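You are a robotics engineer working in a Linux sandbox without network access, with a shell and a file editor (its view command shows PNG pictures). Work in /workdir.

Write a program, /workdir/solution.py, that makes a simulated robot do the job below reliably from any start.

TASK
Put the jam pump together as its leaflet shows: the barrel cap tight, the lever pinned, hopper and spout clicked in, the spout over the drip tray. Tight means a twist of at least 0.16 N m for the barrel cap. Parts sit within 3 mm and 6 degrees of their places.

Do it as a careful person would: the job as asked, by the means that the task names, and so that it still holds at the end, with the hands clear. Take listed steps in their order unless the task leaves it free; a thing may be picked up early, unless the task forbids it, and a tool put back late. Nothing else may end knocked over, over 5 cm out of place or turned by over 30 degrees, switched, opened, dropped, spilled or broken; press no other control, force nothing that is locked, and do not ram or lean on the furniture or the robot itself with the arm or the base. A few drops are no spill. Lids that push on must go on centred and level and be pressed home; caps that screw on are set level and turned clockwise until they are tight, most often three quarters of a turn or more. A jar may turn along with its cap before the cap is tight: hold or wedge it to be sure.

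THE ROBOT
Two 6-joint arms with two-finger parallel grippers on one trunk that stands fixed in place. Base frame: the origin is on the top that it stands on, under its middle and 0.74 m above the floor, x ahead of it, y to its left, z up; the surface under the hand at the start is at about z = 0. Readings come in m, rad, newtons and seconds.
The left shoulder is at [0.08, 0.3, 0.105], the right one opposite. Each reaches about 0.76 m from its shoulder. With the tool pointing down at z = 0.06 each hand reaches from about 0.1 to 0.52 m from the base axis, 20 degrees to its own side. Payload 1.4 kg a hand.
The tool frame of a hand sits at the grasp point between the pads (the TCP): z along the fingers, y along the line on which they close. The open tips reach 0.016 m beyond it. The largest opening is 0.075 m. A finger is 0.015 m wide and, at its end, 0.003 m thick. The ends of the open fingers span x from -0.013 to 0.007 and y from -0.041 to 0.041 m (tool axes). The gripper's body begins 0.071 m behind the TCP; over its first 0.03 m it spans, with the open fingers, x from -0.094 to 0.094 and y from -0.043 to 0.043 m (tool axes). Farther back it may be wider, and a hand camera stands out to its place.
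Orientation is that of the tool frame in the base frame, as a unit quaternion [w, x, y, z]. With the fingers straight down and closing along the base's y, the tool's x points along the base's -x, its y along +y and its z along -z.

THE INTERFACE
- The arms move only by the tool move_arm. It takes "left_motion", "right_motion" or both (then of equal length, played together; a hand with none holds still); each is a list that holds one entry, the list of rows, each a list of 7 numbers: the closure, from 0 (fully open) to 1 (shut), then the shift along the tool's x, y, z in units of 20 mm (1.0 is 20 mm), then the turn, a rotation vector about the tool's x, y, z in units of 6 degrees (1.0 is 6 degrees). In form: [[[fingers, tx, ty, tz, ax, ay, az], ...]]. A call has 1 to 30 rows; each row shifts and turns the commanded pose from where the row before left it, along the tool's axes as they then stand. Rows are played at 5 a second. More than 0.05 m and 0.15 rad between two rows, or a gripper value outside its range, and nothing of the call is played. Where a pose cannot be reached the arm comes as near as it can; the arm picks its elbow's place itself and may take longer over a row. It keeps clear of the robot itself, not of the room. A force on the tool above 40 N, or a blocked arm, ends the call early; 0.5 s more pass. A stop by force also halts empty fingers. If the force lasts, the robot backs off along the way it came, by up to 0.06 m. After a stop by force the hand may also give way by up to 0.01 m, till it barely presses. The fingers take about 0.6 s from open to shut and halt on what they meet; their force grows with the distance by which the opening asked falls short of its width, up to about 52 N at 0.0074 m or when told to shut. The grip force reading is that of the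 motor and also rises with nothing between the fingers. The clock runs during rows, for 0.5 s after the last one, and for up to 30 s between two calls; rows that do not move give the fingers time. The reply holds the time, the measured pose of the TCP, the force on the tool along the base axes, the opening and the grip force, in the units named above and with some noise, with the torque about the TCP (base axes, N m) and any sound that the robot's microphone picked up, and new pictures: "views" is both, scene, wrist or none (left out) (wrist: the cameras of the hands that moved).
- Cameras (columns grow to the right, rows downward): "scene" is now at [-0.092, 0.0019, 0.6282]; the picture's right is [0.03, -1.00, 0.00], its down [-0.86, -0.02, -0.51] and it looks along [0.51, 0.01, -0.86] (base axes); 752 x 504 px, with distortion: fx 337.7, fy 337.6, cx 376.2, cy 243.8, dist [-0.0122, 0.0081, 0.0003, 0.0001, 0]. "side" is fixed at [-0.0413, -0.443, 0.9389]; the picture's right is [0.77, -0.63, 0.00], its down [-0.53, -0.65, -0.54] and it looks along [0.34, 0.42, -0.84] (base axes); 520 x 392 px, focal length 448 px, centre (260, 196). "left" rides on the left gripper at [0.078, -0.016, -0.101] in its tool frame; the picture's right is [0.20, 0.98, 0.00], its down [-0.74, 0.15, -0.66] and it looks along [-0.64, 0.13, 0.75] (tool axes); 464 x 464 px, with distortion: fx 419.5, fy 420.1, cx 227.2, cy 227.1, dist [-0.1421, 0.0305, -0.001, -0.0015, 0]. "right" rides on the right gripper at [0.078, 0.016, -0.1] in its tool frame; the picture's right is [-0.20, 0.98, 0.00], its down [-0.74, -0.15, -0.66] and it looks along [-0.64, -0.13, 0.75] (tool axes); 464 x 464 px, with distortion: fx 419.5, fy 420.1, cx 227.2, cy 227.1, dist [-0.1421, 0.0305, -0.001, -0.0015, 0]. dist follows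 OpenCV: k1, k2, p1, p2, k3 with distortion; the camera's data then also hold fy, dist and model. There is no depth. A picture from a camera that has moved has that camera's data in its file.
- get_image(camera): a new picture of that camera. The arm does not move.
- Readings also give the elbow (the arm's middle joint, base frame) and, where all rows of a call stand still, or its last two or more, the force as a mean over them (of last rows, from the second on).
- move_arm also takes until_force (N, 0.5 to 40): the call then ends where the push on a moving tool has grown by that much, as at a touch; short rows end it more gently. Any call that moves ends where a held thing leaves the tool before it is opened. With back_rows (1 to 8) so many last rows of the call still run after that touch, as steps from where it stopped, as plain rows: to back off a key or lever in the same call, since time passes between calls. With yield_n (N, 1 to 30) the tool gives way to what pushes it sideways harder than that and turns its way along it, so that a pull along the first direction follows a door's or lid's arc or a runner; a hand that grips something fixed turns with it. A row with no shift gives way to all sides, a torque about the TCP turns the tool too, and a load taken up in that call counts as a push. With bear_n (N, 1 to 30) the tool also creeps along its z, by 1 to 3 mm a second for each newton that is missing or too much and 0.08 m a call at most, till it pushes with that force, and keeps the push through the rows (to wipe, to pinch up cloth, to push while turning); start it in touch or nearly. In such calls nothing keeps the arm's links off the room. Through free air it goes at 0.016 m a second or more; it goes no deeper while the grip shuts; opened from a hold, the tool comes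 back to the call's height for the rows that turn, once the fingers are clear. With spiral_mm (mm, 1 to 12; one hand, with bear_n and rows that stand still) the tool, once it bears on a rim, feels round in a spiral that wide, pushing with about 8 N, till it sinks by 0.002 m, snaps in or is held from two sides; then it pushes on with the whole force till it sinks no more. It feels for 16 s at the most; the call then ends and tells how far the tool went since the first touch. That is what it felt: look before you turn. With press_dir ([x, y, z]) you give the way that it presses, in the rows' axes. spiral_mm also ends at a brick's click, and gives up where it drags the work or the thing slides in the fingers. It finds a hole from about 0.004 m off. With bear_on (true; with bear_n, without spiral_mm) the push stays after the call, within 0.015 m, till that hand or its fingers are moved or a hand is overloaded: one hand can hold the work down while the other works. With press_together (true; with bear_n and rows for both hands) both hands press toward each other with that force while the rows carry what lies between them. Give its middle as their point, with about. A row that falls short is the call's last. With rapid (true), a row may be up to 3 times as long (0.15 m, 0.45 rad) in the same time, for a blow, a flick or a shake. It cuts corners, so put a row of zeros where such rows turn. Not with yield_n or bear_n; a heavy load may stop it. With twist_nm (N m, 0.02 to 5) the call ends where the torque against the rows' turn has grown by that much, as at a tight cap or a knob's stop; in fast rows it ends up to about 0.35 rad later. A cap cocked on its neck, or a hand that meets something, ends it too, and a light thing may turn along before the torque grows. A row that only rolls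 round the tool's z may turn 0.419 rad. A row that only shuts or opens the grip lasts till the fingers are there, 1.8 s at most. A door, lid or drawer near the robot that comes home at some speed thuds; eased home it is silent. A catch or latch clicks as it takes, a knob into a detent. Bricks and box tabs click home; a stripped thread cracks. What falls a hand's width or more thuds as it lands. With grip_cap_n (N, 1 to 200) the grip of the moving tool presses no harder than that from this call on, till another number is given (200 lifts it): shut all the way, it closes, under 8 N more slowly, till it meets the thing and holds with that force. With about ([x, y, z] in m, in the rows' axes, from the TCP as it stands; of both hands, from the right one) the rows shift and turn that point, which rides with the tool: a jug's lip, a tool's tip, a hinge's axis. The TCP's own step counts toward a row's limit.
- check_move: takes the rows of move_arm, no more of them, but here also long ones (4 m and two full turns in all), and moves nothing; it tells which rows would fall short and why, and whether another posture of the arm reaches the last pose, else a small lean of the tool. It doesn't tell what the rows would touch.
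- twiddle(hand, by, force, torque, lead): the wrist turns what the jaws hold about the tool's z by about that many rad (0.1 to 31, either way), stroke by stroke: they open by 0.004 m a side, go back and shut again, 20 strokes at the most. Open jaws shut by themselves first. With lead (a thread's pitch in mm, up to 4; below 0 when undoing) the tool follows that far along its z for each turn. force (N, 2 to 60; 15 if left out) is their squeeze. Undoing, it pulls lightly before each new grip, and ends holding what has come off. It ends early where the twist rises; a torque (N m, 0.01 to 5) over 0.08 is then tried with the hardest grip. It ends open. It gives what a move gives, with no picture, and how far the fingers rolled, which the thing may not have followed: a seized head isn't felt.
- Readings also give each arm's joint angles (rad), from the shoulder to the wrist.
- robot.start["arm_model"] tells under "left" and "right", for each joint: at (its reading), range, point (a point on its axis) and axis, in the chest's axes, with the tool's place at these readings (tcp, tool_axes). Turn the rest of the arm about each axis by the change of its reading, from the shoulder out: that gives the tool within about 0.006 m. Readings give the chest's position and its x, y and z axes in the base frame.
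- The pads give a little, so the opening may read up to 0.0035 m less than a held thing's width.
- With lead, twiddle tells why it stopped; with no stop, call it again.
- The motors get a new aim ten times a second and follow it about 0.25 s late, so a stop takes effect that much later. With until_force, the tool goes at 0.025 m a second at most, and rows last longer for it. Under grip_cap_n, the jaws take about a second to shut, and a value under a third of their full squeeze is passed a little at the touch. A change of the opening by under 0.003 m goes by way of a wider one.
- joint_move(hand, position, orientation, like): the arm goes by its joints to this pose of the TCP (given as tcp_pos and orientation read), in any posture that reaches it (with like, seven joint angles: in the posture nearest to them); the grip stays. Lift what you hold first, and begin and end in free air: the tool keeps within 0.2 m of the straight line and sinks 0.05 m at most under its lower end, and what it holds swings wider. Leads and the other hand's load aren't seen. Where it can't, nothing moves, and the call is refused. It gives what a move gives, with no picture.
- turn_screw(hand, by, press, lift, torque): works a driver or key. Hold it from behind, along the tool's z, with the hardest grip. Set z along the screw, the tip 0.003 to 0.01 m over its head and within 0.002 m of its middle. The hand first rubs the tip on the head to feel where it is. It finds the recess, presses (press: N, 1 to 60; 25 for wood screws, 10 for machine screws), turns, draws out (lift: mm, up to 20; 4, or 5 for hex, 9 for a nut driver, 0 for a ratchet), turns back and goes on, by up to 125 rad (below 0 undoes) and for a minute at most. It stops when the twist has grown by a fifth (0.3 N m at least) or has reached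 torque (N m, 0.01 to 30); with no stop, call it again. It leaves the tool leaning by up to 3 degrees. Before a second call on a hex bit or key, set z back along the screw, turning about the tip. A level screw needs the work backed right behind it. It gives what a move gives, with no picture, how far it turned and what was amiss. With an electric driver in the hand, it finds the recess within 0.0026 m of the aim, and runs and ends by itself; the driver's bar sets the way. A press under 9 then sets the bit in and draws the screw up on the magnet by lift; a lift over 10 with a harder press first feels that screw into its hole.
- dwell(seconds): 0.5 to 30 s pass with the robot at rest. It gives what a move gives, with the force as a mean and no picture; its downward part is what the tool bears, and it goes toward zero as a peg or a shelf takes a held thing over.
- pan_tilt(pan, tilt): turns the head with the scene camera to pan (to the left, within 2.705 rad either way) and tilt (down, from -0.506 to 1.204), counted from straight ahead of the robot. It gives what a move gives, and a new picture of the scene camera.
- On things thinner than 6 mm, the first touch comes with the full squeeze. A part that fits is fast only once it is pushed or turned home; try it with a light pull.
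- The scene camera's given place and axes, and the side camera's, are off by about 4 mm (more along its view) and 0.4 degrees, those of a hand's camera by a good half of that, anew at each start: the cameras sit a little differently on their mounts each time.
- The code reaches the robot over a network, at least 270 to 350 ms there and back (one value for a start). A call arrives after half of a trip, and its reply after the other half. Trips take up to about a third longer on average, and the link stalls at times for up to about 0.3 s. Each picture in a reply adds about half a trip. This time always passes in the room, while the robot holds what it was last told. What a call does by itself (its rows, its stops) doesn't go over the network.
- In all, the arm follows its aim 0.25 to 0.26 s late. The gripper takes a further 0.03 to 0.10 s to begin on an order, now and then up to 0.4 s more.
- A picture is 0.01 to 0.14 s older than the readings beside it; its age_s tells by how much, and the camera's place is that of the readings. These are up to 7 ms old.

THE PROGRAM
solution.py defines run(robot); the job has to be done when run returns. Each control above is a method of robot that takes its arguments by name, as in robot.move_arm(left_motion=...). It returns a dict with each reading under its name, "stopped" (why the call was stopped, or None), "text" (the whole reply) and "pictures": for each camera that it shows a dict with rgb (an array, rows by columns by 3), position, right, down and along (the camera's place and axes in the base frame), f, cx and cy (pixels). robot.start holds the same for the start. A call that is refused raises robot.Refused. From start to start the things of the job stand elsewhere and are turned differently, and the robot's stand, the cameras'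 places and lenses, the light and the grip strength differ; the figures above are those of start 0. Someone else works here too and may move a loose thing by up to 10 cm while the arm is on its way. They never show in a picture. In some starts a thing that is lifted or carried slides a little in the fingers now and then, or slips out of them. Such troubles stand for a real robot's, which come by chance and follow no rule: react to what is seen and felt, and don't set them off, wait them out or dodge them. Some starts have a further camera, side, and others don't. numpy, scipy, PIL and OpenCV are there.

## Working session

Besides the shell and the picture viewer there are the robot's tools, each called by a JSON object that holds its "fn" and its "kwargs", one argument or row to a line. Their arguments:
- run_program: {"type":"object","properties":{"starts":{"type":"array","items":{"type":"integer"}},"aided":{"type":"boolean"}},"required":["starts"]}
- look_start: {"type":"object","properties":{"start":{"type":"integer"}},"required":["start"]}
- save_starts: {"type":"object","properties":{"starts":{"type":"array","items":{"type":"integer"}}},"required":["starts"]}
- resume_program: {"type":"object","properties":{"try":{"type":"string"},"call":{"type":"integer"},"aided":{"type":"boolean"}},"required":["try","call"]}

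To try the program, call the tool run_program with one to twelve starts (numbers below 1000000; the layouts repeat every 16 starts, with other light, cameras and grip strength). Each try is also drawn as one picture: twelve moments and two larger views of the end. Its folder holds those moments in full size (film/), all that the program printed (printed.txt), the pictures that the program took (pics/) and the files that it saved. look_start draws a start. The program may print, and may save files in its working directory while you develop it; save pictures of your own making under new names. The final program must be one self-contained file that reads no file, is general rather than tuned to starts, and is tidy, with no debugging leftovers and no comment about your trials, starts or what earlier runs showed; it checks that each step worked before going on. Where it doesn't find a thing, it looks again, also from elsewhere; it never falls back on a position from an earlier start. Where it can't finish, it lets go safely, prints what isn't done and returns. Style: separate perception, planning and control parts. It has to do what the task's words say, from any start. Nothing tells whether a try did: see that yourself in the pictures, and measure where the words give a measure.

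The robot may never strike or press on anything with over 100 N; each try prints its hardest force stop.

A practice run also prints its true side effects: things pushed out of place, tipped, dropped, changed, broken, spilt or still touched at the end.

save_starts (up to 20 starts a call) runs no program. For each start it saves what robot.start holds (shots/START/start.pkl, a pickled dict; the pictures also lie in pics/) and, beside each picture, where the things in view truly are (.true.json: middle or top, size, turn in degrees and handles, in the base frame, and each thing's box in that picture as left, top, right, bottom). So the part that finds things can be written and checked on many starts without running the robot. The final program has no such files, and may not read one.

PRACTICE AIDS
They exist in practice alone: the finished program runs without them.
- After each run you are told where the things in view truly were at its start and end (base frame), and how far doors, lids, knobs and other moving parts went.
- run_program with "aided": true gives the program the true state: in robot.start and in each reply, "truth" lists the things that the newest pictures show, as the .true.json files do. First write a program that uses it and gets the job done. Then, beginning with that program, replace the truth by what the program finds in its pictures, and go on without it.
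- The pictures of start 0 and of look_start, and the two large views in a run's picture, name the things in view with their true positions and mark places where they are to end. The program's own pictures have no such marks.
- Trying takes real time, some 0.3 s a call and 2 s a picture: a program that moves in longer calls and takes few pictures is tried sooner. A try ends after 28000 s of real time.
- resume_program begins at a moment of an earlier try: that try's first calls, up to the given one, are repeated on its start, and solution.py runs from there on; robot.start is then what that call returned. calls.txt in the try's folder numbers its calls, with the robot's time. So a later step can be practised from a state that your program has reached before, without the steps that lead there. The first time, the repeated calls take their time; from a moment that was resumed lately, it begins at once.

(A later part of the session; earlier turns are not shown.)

```bash
cd /workdir && cat src/40_room.py src/42_steps.py
```

```text
# ======================================================================================
# Planning, part 1: clearances and paths
# ======================================================================================

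FAR = 0.095
TRAVEL_CLEARANCE = np.array([0.022, 0.028, 0.02])  # fingers and load, rest of the arm, the robot itself
PARKED = np.array([0.0, -0.5, 1.3, 1.05, 0.0, 0.0])


def surroundings_shape():
    """What bounds the bench, in the leaflet's frame: the wall behind it and the next bench's board."""
    s = Shape()
    s.box(186, 400, -1500, 1500, 0, 1500)
    add_board(s, 400, 1400)
    return s


def side_wall_shape():
    """The limit of the bench to the right of the pump."""
    s = Shape()
    s.box(-1000, 1000, -900, -585, 0, 1500)
    return s


SURROUNDINGS, SIDE_WALL = surroundings_shape(), side_wall_shape()


def upper_arm_shape(frames):
    s = Shape()
    shoulder, elbow, wrist, hand = (frames[k, :3, 3] / MM for k in (1, 2, 3, 5))
    for a, b, radius in ((shoulder * (1, 1, 0), shoulder + 50 * EZ, 60), (shoulder, elbow, 55), (elbow, wrist, 75),
                         (wrist, hand, 90)):
        s.cylinder(a - 25 * unit(b - a), b + 25 * unit(b - a), radius)
    return s


class Room:
    """A snapshot of everything that one arm has to keep clear of; below floor there may be unknown things."""

    def __init__(self, belief, hand, clutter, floor, other_posture=None):
        self.hand, self.model, self.floor, self.bodies = hand, belief.arm(hand), floor, {}
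        other = belief.arm(OTHER[hand]).frames(belief.joints[OTHER[hand]] if other_posture is None else other_posture)
        self.add("other arm", upper_arm_shape(other), pose())
        self.add("other hand", gripper_shape(belief.openings[OTHER[hand]]), other[6])
        self.add("stand", STAND, pose())
        for name in belief.things():
            if belief.parents[name] != hand:
                self.add(name, SHAPES[name], belief.where(name))
        if "leaflet" in self.bodies:
            self.add("surroundings", SURROUNDINGS, belief.where("leaflet"))
        if "base" in self.bodies:
            self.add("side wall", SIDE_WALL, pose(belief.where("base")[:3, 3]))
        for k, (shape, frame) in enumerate(clutter):
            self.add(k, shape, frame)

    def add(self, name, shape, frame):
        corners = apply(frame, list(itertools.product(*np.transpose(shape.bounds))))
        self.bodies[name] = shape, inv(frame), corners.min(0) - FAR, corners.max(0) + FAR

    def distance(self, points, skip=()):
        """How far points (..., 3) are from the nearest body, up to FAR."""
        flat = points.reshape(-1, 3)
        out, (x, y, z) = np.full(len(flat), FAR), np.ascontiguousarray(flat.T)
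        for name, (shape, back, low, high) in self.bodies.items():
            near = np.flatnonzero((z < high[2]) & (y > low[1]) & (y < high[1]) & (x > low[0]) & (x < high[0]))
            if len(near) and name not in skip:
                out[near] = np.minimum(out[near], shape.distance(apply(back, flat[near])))
        return out.reshape(points.shape[:-1])

    def own_clearance(self, q, opening):
        """The gap between the hand and the robot's own body, as the robot reckons it."""
        frames = link_frames(self.hand, q)
        centres = arm_spheres(self.hand, frames, opening)
        hand, lower = centres[:, OUTER_SPHERES], centres[:, FOREARM_END:]
        gaps = np.linalg.norm(hand[:, :, None] - lower[:, None], axis=-1) - SPHERE_RADII[FOREARM_END:]
        to_stand = STAND.distance(centres[:, FINGERS_END:FOREARM_END].reshape(-1, 3)).reshape(len(q), -1)
        swing = np.c_[np.cos(q[:, 0]), np.sin(SIDE[self.hand] * q[:, 0])]
        wrist_out = ((frames[:, 5, :2, 3] - arm_root(self.hand)[:2]) * swing).sum(1)
        return np.min([(gaps.min(2) - SPHERE_RADII[OUTER_SPHERES]).min(1), wrist_out - 0.025,
                       (to_stand - SPHERE_RADII[FINGERS_END:FOREARM_END]).min(1)], 0)

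    def clearances(self, q, opening, load=None, skip=(), low=False):
        """For each posture the gaps left to the fingers and their load, to the rest of the arm, and to the robot.

        load holds points in the tool frame. With low, the fingers may come down to the table and touch what is
        named in skip.
        """
        frames = self.model.frames(q)
        centres = arm_spheres(self.hand, frames, opening)
        tips, radii = centres[:, :FINGERS_END], SPHERE_RADII[:FINGERS_END]
        if load is not None:
            carried = load @ frames[:, 6, :3, :3].swapaxes(1, 2) + frames[:, 6, None, :3, 3]
            tips, radii = np.concatenate([tips, carried], 1), np.r_[radii, np.zeros(len(load))]
        fingers = np.minimum(self.distance(tips, skip), FAR if low else tips[..., 2] - self.floor)
        rest = centres[:, FINGERS_END:-3]
        floors = self.floor * (np.arange(FINGERS_END, len(SPHERE_RADII) - 3) < FOREARM_END)
        rest = np.minimum(self.distance(rest, ("stand",)), rest[..., 2] - floors) - SPHERE_RADII[FINGERS_END:-3]
        return np.c_[(fingers - radii).min(1), rest.min(1), self.own_clearance(q, opening)]


def sweep(hand, a, b, step):
    """Postures from a to b, such that no part of the hand moves much more than step between two of them."""
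    probes = arm_spheres(hand, link_frames(hand, np.linspace(a, b, 9)), 0.0)[:, OUTER_SPHERES]
    length = np.linalg.norm(np.diff(probes, axis=0), axis=-1).max() * 8
    return np.linspace(a, b, int(length / step) + 2)


class PathFinder:
    """Straight joint moves from one posture to another; the ends may be tighter than the way between them."""

    WEIGHTS = np.array([1.0, 1.0, 1.0, 0.6, 0.5, 0.3])

    def __init__(self, room, start, goal, opening, load):
        self.room, self.opening, self.load = room, opening, load
        self.ends = np.array([start, goal])
        self.end_places = self._places(self.ends)
        self.end_gaps = room.clearances(self.ends, opening, load)
        self.random, self.share = np.random.default_rng(0), 1.0

    def _places(self, q):
        return arm_spheres(self.room.hand, link_frames(self.room.hand, q), 0.0)[:, OUTER_SPHERES]

    def _fine(self, q):
        away = np.linalg.norm(self._places(q)[:, None] - self.end_places, axis=-1).max(-1)
        needed = np.minimum((self.end_gaps - 3 * MM + 0.12 * self.share * away[..., None]).min(1),
                            TRAVEL_CLEARANCE * (self.share, self.share, 1))
        return (self.room.clearances(q, self.opening, self.load) >= needed).all(1)

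    def _free(self, a, b):
        q = sweep(self.room.hand, a, b, 0.015)
        return self._fine(q[::4]).all() and self._fine(q).all()

    def _length(self, a, b):
        return np.linalg.norm((a - b) * self.WEIGHTS, axis=-1)

    def _waypoints(self, scatter):
        """Free postures round the way, with the arm more or less drawn up."""
        share, raised = self.random.uniform(0, 1, (2, 120, 1))
        share = np.clip(2 * share - 0.5, 0, 1)
        q = self.ends[0] + share * (self.ends[1] - self.ends[0])
        q[:, 1:4] += raised ** 2 * (PARKED[1:4] - q[:, 1:4])
        q += self.random.normal(size=q.shape) * scatter * self.random.uniform(0, 1, (len(q), 1)) / self.WEIGHTS ** 0.5
        q = q[joint_margin(q) > 0.08]
        return q[self._fine(q)] if len(q) else q

    def _joined(self, tree, node):
        """A free way to the node from the tree's root, or from one of its two nearest ends; it joins the tree."""
        nearest = sorted(tree[1:], key=lambda way: self._length(way[-1], node))[:2]
        way = next((way + [node] for way in tree[:1] + nearest if self._free(way[-1], node)), None)
        tree += [way] if way else []
        return way

    def _shortened(self, way):
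        """The waypoints after the first, without those that can be left out."""
        if len(way) == 1:
            return []
        k = next((k for k in range(len(way) - 1, 1, -1) if self._free(way[0], way[k])), 1)
        return [way[k]] + self._shortened(way[k:])

    def find(self):
        """The waypoints after the start, or None. Ways grow from both ends till they meet, at last with less room."""
        if self._free(*self.ends):
            return [self.ends[1]]
        trees = [[[end]] for end in self.ends]
        for scatter, self.share in ((0.15, 1), (0.4, 1), (0.8, 1), (0.2, 0.6), (0.5, 0.6), (0.9, 0.5)):
            for node in sorted(self._waypoints(scatter), key=lambda q: self._length(q, self.ends).sum()):
                out, back = (self._joined(tree, node) for tree in trees)
                if out and back:
                    return self._shortened(out + back[-2::-1])
        return None
# ======================================================================================
# Planning, part 2: the leaflet's steps, and the grasps that serve for them
# ======================================================================================

DOWN = np.diag([-1.0, 1.0, -1.0])
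PITCHES = np.arange(-20, 46, 5) * DEG
STANDOFF = 0.045


def turns_about(axis, point=(0, 0, 0), count=24):
    middle = pose(np.array(point) * MM)
    return np.array([middle @ turn(axis, 2 * math.pi * k / count) @ inv(middle) for k in range(count)])


ROUND, HALF_TURN, FIXED = turns_about(EZ), turns_about(EZ, count=2), turns_about(EZ, count=1)
ANY_WAY = np.array([spin @ pose(8 * MM * EZ) @ turn(EY, 20 * DEG - pitch) @ pose(-8 * MM * EZ)
                    for spin in ROUND for pitch in PITCHES])


def grasps(point, floor, azimuths=(0,), pitches=PITCHES, worth=(1.0, 1.0)):
    """Tool poses in a part's frame, with their worth for carrying and for fitting it.

    The fingers point at point and end at the height floor.
    """
    out = []
    for azimuth, pitch in itertools.product(azimuths, pitches):
        axes = rot(EZ * azimuth * DEG) @ rot(-EY * pitch) @ DOWN
        height = floor + 16 * math.cos(pitch) + 7 * abs(math.sin(pitch))
        out.append((pose((point + axes[:, 2] * (height - point[2]) / axes[2, 2]) * MM, axes), worth))
    return out


def seat(place, height):
    return pose(np.array([*place, height]) * MM)


@dataclasses.dataclass
class Step:
    """How one part is held and where it goes; lengths in m, forces in N."""
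    name: str
    goal: np.ndarray           # its pose in the base's frame
    entry: float               # how far before the goal it is still free of the pump
    inside: float              # how far before the goal it has surely found its opening
    grasps: list
    width: float               # its width between the pads
    turns: np.ndarray          # the turns that leave it as it lies
    goal_turns: np.ndarray     # the turns that it may have at the goal
    squeeze: float = 20.0
    push: float = 4.0
    spare: float = 0.024       # how much wider than the part the fingers come down
    way: tuple = (0, 0, -1)    # the direction in which it goes in
    tip: tuple = (0, 0, 0)     # the point of it that meets the pump
    hollow: float = 0.0        # how far the fingers follow it into an opening
    sinks: float = 0.0         # how far beyond the goal it ends, by its weight or on its thread
    clicks: bool = False

    @property
    def loose(self):
        return self.width + (0.004 if self.hollow else 0.009)

    @property
    def wide(self):
        return min(self.width + self.spare, FULL_OPENING)

    @property
    def home(self):
        return shifted(self.goal, self.sinks * np.array(self.way))

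    def misfit(self, placed):
        """How far a pose in the base's frame is short of the goal, beside the way to it, and turned from it."""
        way, off = np.array(self.way), apply(placed, self.tip) - apply(self.goal, self.tip)
        if len(self.goal_turns) > 2:
            angle = math.acos(np.clip(way @ placed[:3, :3] @ way, -1, 1))
        else:
            angle = min(gap(self.goal @ spin, placed)[1] for spin in self.goal_turns)
        return -off @ way, np.linalg.norm(off - (off @ way) * way), angle

    def has_entered(self, belief):
        """Whether the part is so far in that it may be let go."""
        short, beside, angle = self.misfit(inv(belief.where("base")) @ belief.where(self.name))
        return -self.sinks - 0.01 < short < min(self.inside, 0.012) and beside < 0.005 and angle < 20 * DEG


LEVER_GRASPS = [grasp for x, worth in ((-55, 1.0), (-85, 0.7), (-30, 0.7), (-118, 0.45))
                for grasp in grasps((x, 0, 10), 3, (0, 180), worth=(worth, worth))]
PIN_GRASPS = grasps((0, -13, 9.5), 2.5, (90,)) + grasps((0, -13, 9.5), 2.5, (-90,), worth=(1.0, 0.7))
LEVER_SHORT = 0.004            # the lever comes down this far before the fork's rear stop
STEPS = [
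    Step("tray", seat(TRAY_BAY, 11), 0.012, 0.0035, grasps((0, 47.6, 11), 5, (0, 180)) + grasps((25.6, 0, 11), 5, (90, -90)),
         0.0012, HALF_TURN, HALF_TURN, spare=0.016),
    Step("ball", seat(NECK, 84), 0.016, 0.0, grasps((0, 0, 8), 2.2, pitches=[20 * DEG]), 0.016, ANY_WAY, ANY_WAY,
         squeeze=10, push=0, hollow=0.009, sinks=0.024),
    Step("cage", seat(NECK, 78), 0.019, 0.009, grasps((0, 0, 24), 16), 0.0118, ROUND, ROUND, hollow=0.005),
    Step("piston", seat(BARREL, 60), 0.057, 0.046, grasps((0, 0, 70), 59), 0.0099, ROUND, ROUND, squeeze=30, push=8),
    Step("cap", seat(BARREL, 105), 0.028, 0.0035, grasps((0, 0, 10), 3, pitches=PITCHES[7:13]), 0.0494, ROUND, ROUND,
         squeeze=16, sinks=0.006),
    Step("lever", seat(HINGE, 140), 0.030, 0.015, LEVER_GRASPS, 0.0117, FIXED, FIXED, squeeze=45, tip=(-0.01, 0, 0)),
    Step("pin", seat((HINGE[0], -65.8), HINGE_HEIGHT - 9.5), 0.038, 0.029, PIN_GRASPS, 0.0205,
         FIXED, turns_about(EY, (0, 0, 9.5), 36), squeeze=35, push=16, way=(0, 1, 0), tip=(0, 0.03, 0.0095)),
    Step("spout", seat(SOCKET, 62), 0.0175, 0.0085, grasps((0, 0, 30), 19, (0, 15, -15, 180, 165, -165)), 0.0218,
         FIXED, FIXED, squeeze=50, push=15, clicks=True),
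    Step("hopper", seat(NECK, 78), 0.020, 0.010, grasps((0, 45, 96), 86, (0, 180)), 0.0042, ROUND, ROUND,
         squeeze=52, push=15, spare=0.014, clicks=True),
    Step("lid", seat(NECK, 175), 0.0115, 0.003, grasps((0, 0, 28), 17), 0.0214, ROUND, ROUND, squeeze=30, push=10),
]
STEP = {step.name: step for step in STEPS}
SPOUT_RESTS = [STEP["spout"].goal @ turn(EZ, angle * DEG) for angle in (-30, 30, -50, 50, -70, 70, -90, -105, 140, 160, 180)]

# Where a toppled part can be pinched and still leave room for its usual grasp: the point, the part's axis there,
# whether the pads close along that axis rather than across it, and the width.
PINCHES = {"cage": [((0, 0, 2), EZ, False, 0.0348)],
           "piston": [((0, 0, 8), EZ, False, 0.0258), ((0, 0, 30), EZ, False, 0.0099)],
           "cap": [((0, 0, 8), EZ, False, 0.0494)],
           "lever": [((x, 0, 9), EZ, True, 0.0177) for x in (-15, -125)],
           "pin": [((0, 24, 9.5), EY, False, 0.0078)],
           "spout": [((-42, 0, 34), EX, False, 0.0072)],
           "hopper": [((0, 0, 9), EZ, False, 0.0536)]}


def pinch_steps(step, lying):
    """For each place at which the toppled part can be pinched from above, the step with such grasps."""
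    for point, axis, along, width in PINCHES.get(step.name, ()):
        point, axis = apply(lying, np.array(point) * MM) / MM, lying[:3, :3] @ axis
        heading = math.atan2(axis[1], axis[0]) / DEG
        azimuths = heading + np.arange(0, 360, 30 if abs(axis[2]) > 0.9 else 180) + 90 * along
        pinch = dataclasses.replace(step, width=width, spare=0.02, squeeze=35, hollow=0.0, turns=FIXED)
        fingers = arm_spheres("left", np.tile(np.eye(4), (7, 1, 1)), pinch.wide)[:FINGERS_END]
        tools = [inv(lying) @ tool for tool, _ in grasps(point, max(2.0, point[2] - 11), azimuths, PITCHES[::2])]
        pinch.grasps = [(tool, (1, 1)) for tool in tools
                        if (SHAPES[step.name].distance(apply(tool, fingers)) - SPHERE_RADII[:FINGERS_END]).min() > 0.004]
        if pinch.grasps and not (along and abs(axis[2]) > 0.4):
            yield pinch
```

```bash
cd /workdir && cat src/44_planner.py 
```

```text
# ======================================================================================
# Planning, part 3: choosing hands, grasps, resting places and views
# ======================================================================================

def lines(tools, direction, distances):
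    """Poses (tools, distances, 4, 4) that lie so far along a direction from each tool pose."""
    out = np.repeat(tools[:, None], len(distances), 1)
    out[..., :3, 3] += np.outer(distances, direction)
    return out


def leaned(tools, lean, opening):
    """The tool poses tipped sideways about the fingertips, and raised so that the lower tip is as high as before."""
    out = tools.copy()
    for tool, result in zip(tools, out) if lean else ():
        tips = pose(apply(tool, 0.011 * EZ))
        result[:] = tips @ turn(unit(np.cross(tool[:3, 1], EZ)), lean) @ inv(tips) @ tool
        result[2, 3] += max(0.0, opening / 2 * abs(math.sin(lean)) - MM)
    return out


def together(first, second):
    """The rating of two moves that both have to work."""
    worse = np.minimum(first, second)
    return worse + 0.08 * np.where(worse > 0, np.maximum(first, second), 0)


@dataclasses.dataclass
class Move:
    """One hand takes a part, unless it holds it already, and carries it to the pump or to a resting place."""
    step: Step
    rating: float = -9.0
    hand: str = None
    turn: np.ndarray = None     # the turn of the part's frame in which the grasp is given
    grasp: np.ndarray = None
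    opening: float = 0.0
    lean: float = 0.0
    rest: np.ndarray = None
    meeting: np.ndarray = None  # where the other hand holds the part out
    carries: bool = True

    def tool(self, lying):
        return leaned((lying @ self.turn @ self.grasp)[None], self.lean, self.opening)[0]


class GraspRater:
    """Rates ways of taking and placing a part with one hand; a rating above 0 is feasible, above 1 easy."""

    LEAST = np.array([0.0005, 0.006, 0.014])
    AMPLE = np.array([0.008, 0.026, 0.035])

    def __init__(self, room, step):
        self.room, self.step = room, step

    def rate(self, line, opening):
        q = self.room.model.joints(line)
        rating = np.full(len(line), -9.0)
        margin = (joint_margin(q).min(1) - 0.06) / 0.3
        able = margin > 0
        if able.any():
            gaps = self.room.clearances(q[able].reshape(-1, 6), opening, skip=(self.step.name,), low=True)
            gaps = gaps.reshape(able.sum(), -1, 3).min(1)
            shares = np.minimum(np.c_[(gaps - self.LEAST) / (self.AMPLE - self.LEAST), margin[able]], 1)
            ease = shares.mean(1) - 0.15 * np.abs(q[able, 0, 4:]).sum(1) - 0.5 * np.abs(line[able, 0, 2, 2] + 0.92)
            rating[able] = shares.min(1) * (1 + 0.5 * np.maximum(ease, 0))
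        return rating

    def _best(self, frame, turns, grasp, purpose, rate):
        """For each of the part's grasps, or for the given one, its best rating over the part's turns, and that turn."""
        tools, worths = map(np.array, zip(*(self.step.grasps if grasp is None else [(grasp, (1, 1))])))
        ratings = rate((frame @ turns[None] @ tools[:, None]).reshape(-1, 4, 4)).reshape(len(tools), -1)
        return np.minimum(ratings.max(1), ratings.max(1) * worths[:, purpose]), turns[ratings.argmax(1)]

    def picks(self, lying, opening, lean=0.0, grasp=None):
        return self._best(lying, self.step.turns, grasp, 0, lambda tools: self.rate(
            lines(leaned(tools, lean, opening), EZ, (0, 0.015, 0.03, STANDOFF)), opening))

    def places(self, base, grasp=None):
        step = self.step
        back = step.hollow + np.array([0, 0.3, 0.6, 1.0]) * (step.entry + 0.03)
        return self._best(base @ step.goal, step.goal_turns, grasp, 1, lambda tools: self.rate(
            lines(tools, -base[:3, :3] @ step.way, back), step.loose))


def hand_gaps(holder, holder_opening, tools, opening):
    """The room between a hand that holds a part and another at each of these poses, on their ways in and out."""
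    def room(shape, shape_poses, spheres_opening, sphere_poses):
        centres = arm_spheres("left", np.tile(np.eye(4), (7, 1, 1)), spheres_opening)[:HAND_END]
        relative = np.linalg.inv(shape_poses) @ sphere_poses
        points = centres @ relative[..., :3, :3].swapaxes(-1, -2) + relative[..., None, :3, 3]
        gaps = shape.distance(points.reshape(-1, 3)).reshape(len(tools), -1, HAND_END) - SPHERE_RADII[:HAND_END]
        return (gaps - 0.008 * (np.arange(HAND_END) >= FINGERS_END)).min((1, 2))

    takers = lines(tools, EZ, (0, 0.02, STANDOFF, 0))
    holders = np.array([holder, holder, holder, holder @ pose(-0.025 * EZ)])
    return np.minimum(room(gripper_shape(holder_opening), holders, opening, takers),
                      room(gripper_shape(opening), takers, holder_opening, holders))


class Planner:
    """Decides on the next move toward a step, from what is believed about the room."""

    def __init__(self, belief):
        self.belief, self.clutter, self.floor, self.random = belief, [], 0.0, np.random.default_rng(0)

    def room(self, hand, without=(), other_posture=None):
        room = Room(self.belief, hand, self.clutter, self.floor, other_posture)
        for name in without:
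            room.bodies.pop(name, None)
        return room

    def rater(self, hand, step, without=()):
        return GraspRater(self.room(hand, without, PARKED), step)

    def _places(self, step):
        return {hand: self.rater(hand, step, (step.name,)).places(self.belief.where("base"))[0] for hand in HANDS}

    def _takes(self, step, without=()):
        """Rows of each grasp's rating and turn, with hand, opening and lean; awkward ones only where needed."""
        holder, count = self.belief.parents[step.name], len(step.grasps)
        if holder in HANDS:
            return [(np.r_[np.full(count - 1, -9.0), 1.5], np.tile(np.eye(4), (count, 1, 1)), holder, 0.0, 0.0)]
        lying, out, narrow = self.belief.where(step.name), [], step.width + 0.014
        for opening, lean, worth in ((step.wide, 0, 1.0), (narrow, 0, 0.8), (narrow, 9, 0.7), (narrow, -9, 0.7)):
            if not out or max(row[0].max() for row in out) < worth:
                for hand in HANDS:
                    ratings, turns = self.rater(hand, step, without).picks(lying, opening, lean * DEG)
                    out.append((np.minimum(ratings, worth * ratings), turns, hand, opening, lean * DEG))
        return sorted(out, key=lambda row: -row[0].max())

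    @staticmethod
    def _choose(step, takes, onward, rest=None):
        """The best of the takes, given for each hand how well each grasp serves afterwards."""
        best = Move(step)
        for ratings, turns, hand, opening, lean in takes:
            ratings = together(ratings, onward[hand])
            k = ratings.argmax()
            if ratings[k] > best.rating:
                best = Move(step, ratings[k], hand, turns[k], step.grasps[k][0], opening, lean, rest)
        return best

    def resting_places(self, step, hand, away_from=None):
        """Free spots on the table, the roomiest and handiest first; the top-heavy spout rests in its socket."""
        if step.name == "spout":
            yield from (self.belief.where("base") @ rest for rest in SPOUT_RESTS)
            return
        room = self.room(hand, (step.name, "other arm", "other hand"))
        spots = np.array([(x, y, 0.012) for x in np.arange(0.13, 0.48, 0.02) for y in np.arange(-0.56, 0.57, 0.02)])
        low, high = SHAPES[step.name].bounds
        free = room.distance(spots) - min(0.04, (high - low)[:2].min() / 2)
        reach = np.array([np.linalg.norm(spots - arm_root(h), axis=1) for h in (hand, OTHER[hand])])
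        score = np.minimum(free, 0.06) - 0.3 * np.abs(reach[0] - 0.32) - 0.1 * np.abs(reach[1] - 0.32)
        if away_from is not None:
            score -= np.linalg.norm(spots - away_from, axis=1) < 0.2
        middle = pose(-(low + high) / 2 * (1, 1, 0))
        for _ in range(8):
            x, y, _ = spot = spots[score.argmax()]
            score[np.linalg.norm(spots - spot, axis=1) < 0.06] = -9
            for yaw in np.arange(1 if len(step.turns) > 2 else 12 // len(step.turns)) * math.pi / 6:
                frame = flat_pose(x, y, yaw) @ middle
                if room.distance(apply(frame, SHAPES[step.name].cloud)).min() > 0.022:
                    yield frame

    def _by_way_of_rest(self, step, takes, away_from=None):
        """The best move to a resting place from which the part can go to the pump, if need be by a second one."""
        raters, best, rests = [self.rater(hand, step, (step.name,)) for hand in HANDS], Move(step), []
        places = np.array(list(self._places(step).values()))

        def option(rest, there, onward):
            move = self._choose(step, takes, dict(zip(HANDS, there)), rest)
            move.rating = float(together(move.rating, onward))
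            return max(best, move, key=lambda choice: choice.rating)

        for rest in self.resting_places(step, takes[0][2], away_from):
            there = np.array([rater.picks(rest, step.wide)[0] for rater in raters])
            rests.append((rest, there, together(there, places).max()))
            best = option(*rests[-1])
            if best.rating > min(takes[0][0].max(), 1.2) + 0.1:
                break
        for rest, there, _ in rests if best.rating < 0.15 else ():
            best = option(rest, there, 0.5 * max(min(together(there, then).max(), onward) for _, then, onward in rests))
        return best

    def _handover(self, step, giver, hold, width):
        """The best way for the other hand to take over a part that the giver holds with the grasp hold."""
        taker, giver_model = OTHER[giver], self.belief.arm(giver)
        turns, grasps_, onward = map(np.array, zip(*((spin, grasp, max(rating, 0.4 * worth[0])) for spin in step.turns[::2]
                                                    for (grasp, worth), rating in zip(step.grasps, self._places(step)[taker]))))
        ratings = np.minimum(onward, (hand_gaps(hold, width + 0.012, turns @ grasps_, step.wide) - 0.002) / 0.012)
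        kept = np.argsort(-ratings * self.random.uniform(0.7, 1, len(ratings)))[:30]
        middles = self.random.uniform((0.16, -0.16, 0.16), (0.42, 0.16, 0.36), (6000, 3))
        tools = np.tile(np.eye(4), (len(middles), 1, 1))
        tools[:, :3, :3], tools[:, :3, 3] = Rotation.random(len(middles), self.random).as_matrix(), middles
        q = giver_model.joints(tools)
        fine = (joint_margin(q) > 0.25) & (joint_margin(giver_model.joints(tools @ pose(-STANDOFF * EZ))) > 0.15)
        fine[fine] = (self.room(giver, (step.name,), PARKED).clearances(q[fine], width) > (0.07, 0.04, 0.03)).all(1)
        meetings, q = tools[fine] @ inv(hold), q[fine]
        margins = joint_margin(self.belief.arm(taker).joints(meetings[:, None] @ (turns @ grasps_)[kept]))
        promise = np.minimum(margins / 0.4, ratings[kept]) + 0.2 * np.minimum(margins, 0.6) - meetings[:, None, 2, 3]
        best = Move(step)
        for m in np.argsort(-promise.max(1))[:25]:
            k = kept[promise[m].argmax()]
            rater = GraspRater(self.room(taker, (step.name, "other hand"), q[m]), step)
            line = lines((meetings[m] @ turns[k] @ grasps_[k])[None], meetings[m][:3, 2], (0, STANDOFF / 2, STANDOFF))
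            rating = float(together(rater.rate(line, step.wide)[0], ratings[k])) - 0.3 * meetings[m][2, 3]
            if rating > best.rating:
                best = Move(step, rating, taker, turns[k], grasps_[k], step.wide, meeting=meetings[m], carries=False)
        return best

    def _pinch(self, step, without=()):
        """The best pinch of a toppled part from which the other hand can take it over."""
        options, best = [], Move(step)
        for pinch in pinch_steps(step, self.belief.where(step.name)):
            for ratings, turns, hand, opening, lean in self._takes(pinch, without):
                options += [Move(pinch, ratings[k], hand, turns[k], pinch.grasps[k][0], opening, lean, carries=False)
                            for k in np.argsort(-ratings)[:3] if ratings[k] > 0]
        for move in sorted(options, key=lambda option: -option.rating)[:8]:
            if move.rating > best.rating + 0.2:
                move.rating = min(move.rating, self._handover(step, move.hand, move.grasp, move.step.width).rating)
                best = max(best, move, key=lambda choice: choice.rating)
        return best

    def _as_held(self, step):
        """The step with the present grasp as the last of its grasps, if a hand holds the part."""
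        if self.belief.parents[step.name] not in HANDS:
            return step
        return dataclasses.replace(step, grasps=step.grasps + [(inv(self.belief.local(step.name)), (1, 1))])

    def _is_toppled(self, name):
        return name != "ball" and self.belief.parents[name] is None and tilt_of(self.belief.where(name)) > 25 * DEG

    def _reach(self, step, without=()):
        """How well the part can be picked up."""
        steps = pinch_steps(step, self.belief.where(step.name)) if self._is_toppled(step.name) else [step]
        return max((self._takes(each, without)[0][0].max() for each in steps), default=-9.0)

    def _clearing(self, step):
        """A move that takes away a neighbour which keeps the fingers from the part, or None."""
        reach, here = self._reach(step), self.belief.where(step.name)[:3, 3]
        for other in self.belief.things() if reach < 0.25 else ():
            if other in STEP and other not in (step.name, "spout") and self.belief.parents[other] is None \
                    and np.linalg.norm(self.belief.where(other)[:3, 3] - here) < 0.2 and not self._is_toppled(other) \
                    and self._reach(step, (other,)) > max(reach, 0) + 0.25:
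                aside = self.put_aside(STEP[other], here)
                if aside.rating > 0.2:
                    return aside
        return None

    def put_aside(self, step, away_from=None):
        step = self._as_held(step)
        return self._by_way_of_rest(step, self._takes(step), away_from)

    def hand_over(self, step):
        giver = self.belief.parents[step.name]
        return self._handover(step, giver, inv(self.belief.local(step.name)), self.belief.openings[giver])

    def next_move(self, step):
        """The part goes straight to the pump if it can, else by way of a rest, or what blocks it is moved."""
        if self.belief.parents[step.name] is None:
            clearing = self._clearing(step)
            if clearing or self._is_toppled(step.name):
                return clearing or self._pinch(step)
        held = self._as_held(step)
        takes = self._takes(held)
        best = self._choose(held, takes, self._places(held))
        if best.rating < 0.45:
            resting = self._by_way_of_rest(held, takes)
            best = resting if resting.rating > best.rating + 0.25 or best.rating <= 0 else best
        return best

    def views(self, hand, target, nearest, farthest, lowest=0.3):
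        """Free postures in which the hand's camera looks at a point from such a distance and at least so steeply."""
        room, cameras = self.room(hand, other_posture=PARKED), []
        heading = math.atan2(*(target - arm_root(hand))[1::-1])
        for distance, elevation, side, roll, nod in self.random.uniform(
                (nearest, lowest, -1.8, -1.2, 0.0), (farthest, 1.5, 1.8, 1.2, 0.25), (1500, 5)):
            axes = rot(EZ * (heading + side)) @ rot(EY * (elevation + math.pi / 2))
            cameras.append(pose(target - distance * axes[:, 2], axes @ rot(EZ * (math.pi / 2 + roll)) @ rot(-EX * nod)))
        q = room.model.joints(np.array(cameras) @ inv(self.belief.local(hand + " camera")))
        q = q[joint_margin(q) > 0.12]
        return q[(room.clearances(q, FULL_OPENING) > (0.035, 0.04, 0.022)).all(1)] if len(q) else q
```

```bash
cd /workdir && cat src/50_arms.py
```

```text
# ======================================================================================
# Control, part 1: moving the soft arms
# ======================================================================================

ROW_SHIFT, ROW_TURN, MOST_ROWS = 0.02, 6 * DEG, 30
PLAY = np.array([0.17, 0.25, 0.35, 0.2, 0.2, 0.18]) * DEG


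class Trouble(Exception):
    """A move did not go as planned; the step is begun again from a fresh look."""


def joints_of(reply, hand):
    """The joint readings, made finer by the reading of the tool's pose."""
    q = np.delete(reply[hand + "_joint angles"], 2) - np.array([0, 0, 0, 0, math.pi / 2, 0])
    frames = link_frames(hand, q)
    axes = Rotation.from_quat(np.roll(reply[hand + "_orientation"], -1)).as_matrix()
    miss = np.r_[reply[hand + "_tcp_pos"] - frames[6, :3, 3], rotvec(axes @ frames[6, :3, :3].T)]
    jacobian = arm_jacobian(hand, frames, frames[6, :3, 3])
    weighted = jacobian.T * np.repeat([15.0, 1.4], 3) ** 2
    return q + np.linalg.solve(weighted @ jacobian + np.eye(6), weighted @ miss)


def eased(count):
    """Shares of a way that start and end gently."""
    share = np.arange(1, count + 1) / count
    return share - 0.7 * np.sin(2 * math.pi * share) / (2 * math.pi)


class Lag:
    """Learns by how much each joint stays behind its aim: a sag, and a play that depends on the direction."""

    def __init__(self):
        self.mean = np.c_[np.zeros(6), PLAY]
        self.covariance = np.array([np.diag([0.1 * DEG, 0.3 * play]) ** 2 for play in PLAY])

    def lead(self, direction):
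        return self.mean[:, 0] + self.mean[:, 1] * direction

    def unload(self):
        self.mean[:, 0], self.covariance[:, 0, 1], self.covariance[:, 1, 0] = 0, 0, 0
        self.covariance[:, 0, 0] = (0.08 * DEG) ** 2

    def unsettle(self, amount):
        self.covariance[:, 0, 0] += amount ** 2

    def learn(self, direction, behind):
        for joint in np.flatnonzero(direction):
            row = np.array([1.0, direction[joint]])
            cross = self.covariance[joint] @ row
            gain = cross / (row @ cross + (0.06 * DEG) ** 2)
            self.mean[joint] += gain * np.clip(behind[joint] - row @ self.mean[joint], -DEG, DEG)
            self.covariance[joint] -= np.outer(gain, cross)
        self.mean[:, 1] = np.clip(self.mean[:, 1], 0.2 * PLAY, 2.5 * PLAY)
        self.covariance += np.diag([0.03 * DEG, 0.01 * DEG]) ** 2


class Arm:
    """One arm: keeps track of the commanded pose and turns joint aims into rows."""

    def __init__(self, link, hand):
        self.link, self.belief, self.hand = link, link.belief, hand
        self.aim, self.closure, self.lag = self.q.copy(), 0.0, Lag()
        self.least_width = None     # while it holds something: the opening under which that is gone
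        self.way_out = None         # while it is in a tight place: the shift that frees it

    @property
    def q(self):
        return self.belief.joints[self.hand]

    @property
    def model(self):
        return self.belief.arm(self.hand)

    @property
    def tool(self):
        return self.belief.where(self.hand)

    @property
    def width(self):
        return self.belief.openings[self.hand]

    @property
    def grips(self):
        return self.least_width is not None and self.width > self.least_width

    @property
    def twist(self):
        """The torque with which the hand turns something clockwise, seen from above."""
        return self.link.reply[self.hand + "_ft_torque"][2]

    def _steps(self, aims):
        poses = forward(self.hand, np.array([self.aim, *aims]))
        return np.array([log6(inv(a) @ b) for a, b in zip(poses, poses[1:])])

    def play(self, aims, **options):
        """Plays one row for each aim; returns why it stopped early, or None."""
        for first in range(0, len(aims), MOST_ROWS):
            part = aims[first:first + MOST_ROWS]
            steps = self._steps(part) / np.repeat([ROW_SHIFT, ROW_TURN], 3)
            rows = [[self.closure, *map(float, step)] for step in steps]
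            reply = self.link.call("move_arm", **{self.hand + "_motion": [rows]}, **options)
            stop = reply["stopped"] or ("out of reach" in reply["text"] and "out of reach")
            self.aim = (self.q if stop else part[-1]).copy()
            if self.least_width is not None and (not self.grips or "left the tool" in reply["text"]):
                self.least_width = None
                raise Trouble(f"the {self.belief.held(self.hand)} slipped out of the {self.hand} hand")
            if stop:
                return stop
        return None

    def move(self, aims):
        """Plays the aims, with further rows where they lie too far apart."""
        steps, fine = self._steps(aims), []
        for a, b, step in zip([self.aim, *aims], aims, steps):
            count = 1 + int(max(np.linalg.norm(step[:3]) / 0.045, np.linalg.norm(step[3:]) / 0.135))
            fine += list(np.linspace(a, b, count + 1)[1:])
        stop = self.play(fine)
        if stop:
            raise Trouble(f"the {self.hand} arm was stopped: {stop}")

    def follow(self, waypoints):
        for goal in waypoints:
            steps = self._steps(np.linspace(self.aim, goal, 11)[1:])
            size = np.maximum(np.linalg.norm(steps[:, :3], axis=1) / 0.026, np.linalg.norm(steps[:, 3:], axis=1) / 0.08)
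            start, end = self.aim, goal + self.lag.lead(0)
            self.move([start + share * (end - start) for share in eased(int(size.sum()) + 2)])
        self.lag.unsettle(0.08 * DEG)

    def _leads(self, goals):
        """Aims that take the joints through these readings in spite of their play, and each joint's last direction."""
        reached, lead, direction, aims = self.q, self.aim - self.q, np.zeros(6), []
        lead = np.clip(lead, self.lag.lead(-1), self.lag.lead(1))
        for goal in goals:
            moves = np.abs(goal - reached) > 0.045 * DEG
            direction = np.where(moves, np.sign(goal - reached), direction)
            reached, lead = np.where(moves, goal, reached), np.where(moves, self.lag.lead(direction), lead)
            aims.append(reached + lead)
        return aims, direction

    def _joints(self, tools, load=0.0):
        q = self.model.joints(np.array(tools), load)
        if joint_margin(q).min() < 0.01:
            raise Trouble(f"the {self.hand} arm does not reach")
        return q

    def glide(self, tool, step=0.008):
        """Moves the tool along a straight line to a true pose, in free air."""
        distance, angle = gap(self.tool, tool)
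        shares = eased(1 + int(max(distance / step, angle / 0.04)))
        aims, direction = self._leads(self._joints([blend(self.tool, tool, share) for share in shares]))
        before = self.q
        self.move(aims + aims[-1:])
        self.lag.learn(direction * (np.abs(self.q - before) < 6 * DEG), self.aim - self.q)

    def withdraw(self):
        """Leaves a tight place by the way out, tipping the tool outward where the arm would not reach otherwise."""
        if self.way_out is None:
            return
        tool, way, self.way_out = self.tool, self.way_out, None
        across = unit(np.cross(tool[:3, 3] - arm_root(self.hand), EZ))
        for share, angle in itertools.product((1, 0.7, 0.4), np.r_[0:50:5, -5:-25:-5] * DEG):
            end = pose(tool[:3, 3] + share * way, rot(across * angle) @ tool[:3, :3])
            q = self.model.joints(np.array([blend(tool, end, part) for part in np.linspace(0.1, 1, 10)]))
            if joint_margin(q).min() > 0.02:
                self.glide(end, 0.012)
                return

    def miss(self, tool, point, way):
        """How far a point of the tool frame is from where the pose puts it; along way that counts for little."""
        off = apply(self.tool, point) - apply(tool, point)
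        return np.linalg.norm(off - 0.7 * (off @ way) * way)

    def settle(self, tool, point=np.zeros(3), way=np.zeros(3), tolerance=0.5 * MM):
        for tries in range(5):
            if self.miss(tool, point, way) < tolerance * (1 + 0.2 * tries) and gap(self.tool, tool)[1] < 0.01:
                return
            self.glide(tool)

    def _load(self, q, point, force, torque=np.zeros(3)):
        """The joint torques that make the tool push at a point of its frame, and twist."""
        frames = self.model.frames(q)
        return arm_jacobian(self.hand, frames, apply(frames[6], point)).T @ np.r_[force, torque]

    def sweep(self, tools, point, force, **options):
        """Takes the tool through true poses, one a row, pushing all the while; returns why it stopped, or None."""
        goals = self._joints(tools)
        loads = np.array([self._load(q, point, force) for q in goals])
        aims, _ = self._leads(self._joints(tools, -loads))
        return self.play(list(aims + loads / STIFFNESS), **options)

    def bear(self, tool, point, force, torque=np.zeros(3)):
        """Aims at a pose while pushing with a force at a point of the tool frame; returns the pose that it gets to."""
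        load = self._load(self.q, point, force, torque)
        goal = self._joints([tool], -load)[0]
        direction = np.sign(goal - self.q) * (np.abs(goal - self.q) > 0.045 * DEG)
        aim = goal + self.lag.lead(direction) + load / STIFFNESS
        count = 1 + int(np.abs(aim - self.aim).max() / 0.03)
        self.move(list(np.linspace(self.aim, aim, count + 1)[1:]))
        return self.model.tool(self.q, -load)

    def relax(self):
        """Takes the strain out of the arm where it stands."""
        for _ in range(3):
            rest = self.q + self.lag.lead(0)
            if (np.abs(self.aim - rest) < 1.3 * PLAY).all():
                return
            self.move(list(np.linspace(self.aim, rest, 2 + int(np.abs(self.aim - rest).max() / 0.03))[1:]))

    def open(self, width):
        self.closure, self.least_width = float(np.clip(1 - width / FULL_OPENING, 0, 1)), None
        self.play([self.aim] * 2)
        self.lag.unload()

    def shut(self, force, width):
        """Closes the fingers; returns whether they hold something of about that width."""
        self.closure = 1.0
        self.play([self.aim] * 4, grip_cap_n=float(force))
        self.lag.unsettle(0.3 * DEG)
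        if max(width - 0.0045, 0.0008) < self.width < width + 0.003:
            self.least_width = 0.45 * self.width
        return self.grips

    def look(self):
        """A picture from the hand's camera, taken at rest, with the fingers masked."""
        self.play([self.aim], views="wrist")
        picture = Picture(self.link.reply["pictures"][self.hand], self.hand + " camera")
        picture.blocked = gripper_mask(picture, self.belief.local(picture.camera), self.width)
        return picture


class Link:
    """Passes calls on to the robot, hands the readings to the belief and listens for catches."""

    def __init__(self, robot, belief):
        self.robot, self.belief, self.catch = robot, belief, None
        self._take(robot.start)
        self.arms = {hand: Arm(self, hand) for hand in HANDS}

    def _take(self, reply):
        self.reply = reply
        for sound in re.findall(r"snap|click|pop", " ".join(re.findall(r"heard:.*", reply["text"]))):
            self.catch = "open" if sound == "pop" else "shut"
        for hand in HANDS:
            self.belief.read(hand, joints_of(reply, hand))
            self.belief.openings[hand] = reply[hand + "_width"]

    def call(self, control, **arguments):
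        try:
            self._take(getattr(self.robot, control)(**arguments))
        except self.robot.Refused as refusal:
            raise Trouble(f"the robot refused a call: {refusal}") from refusal
        return self.reply
```

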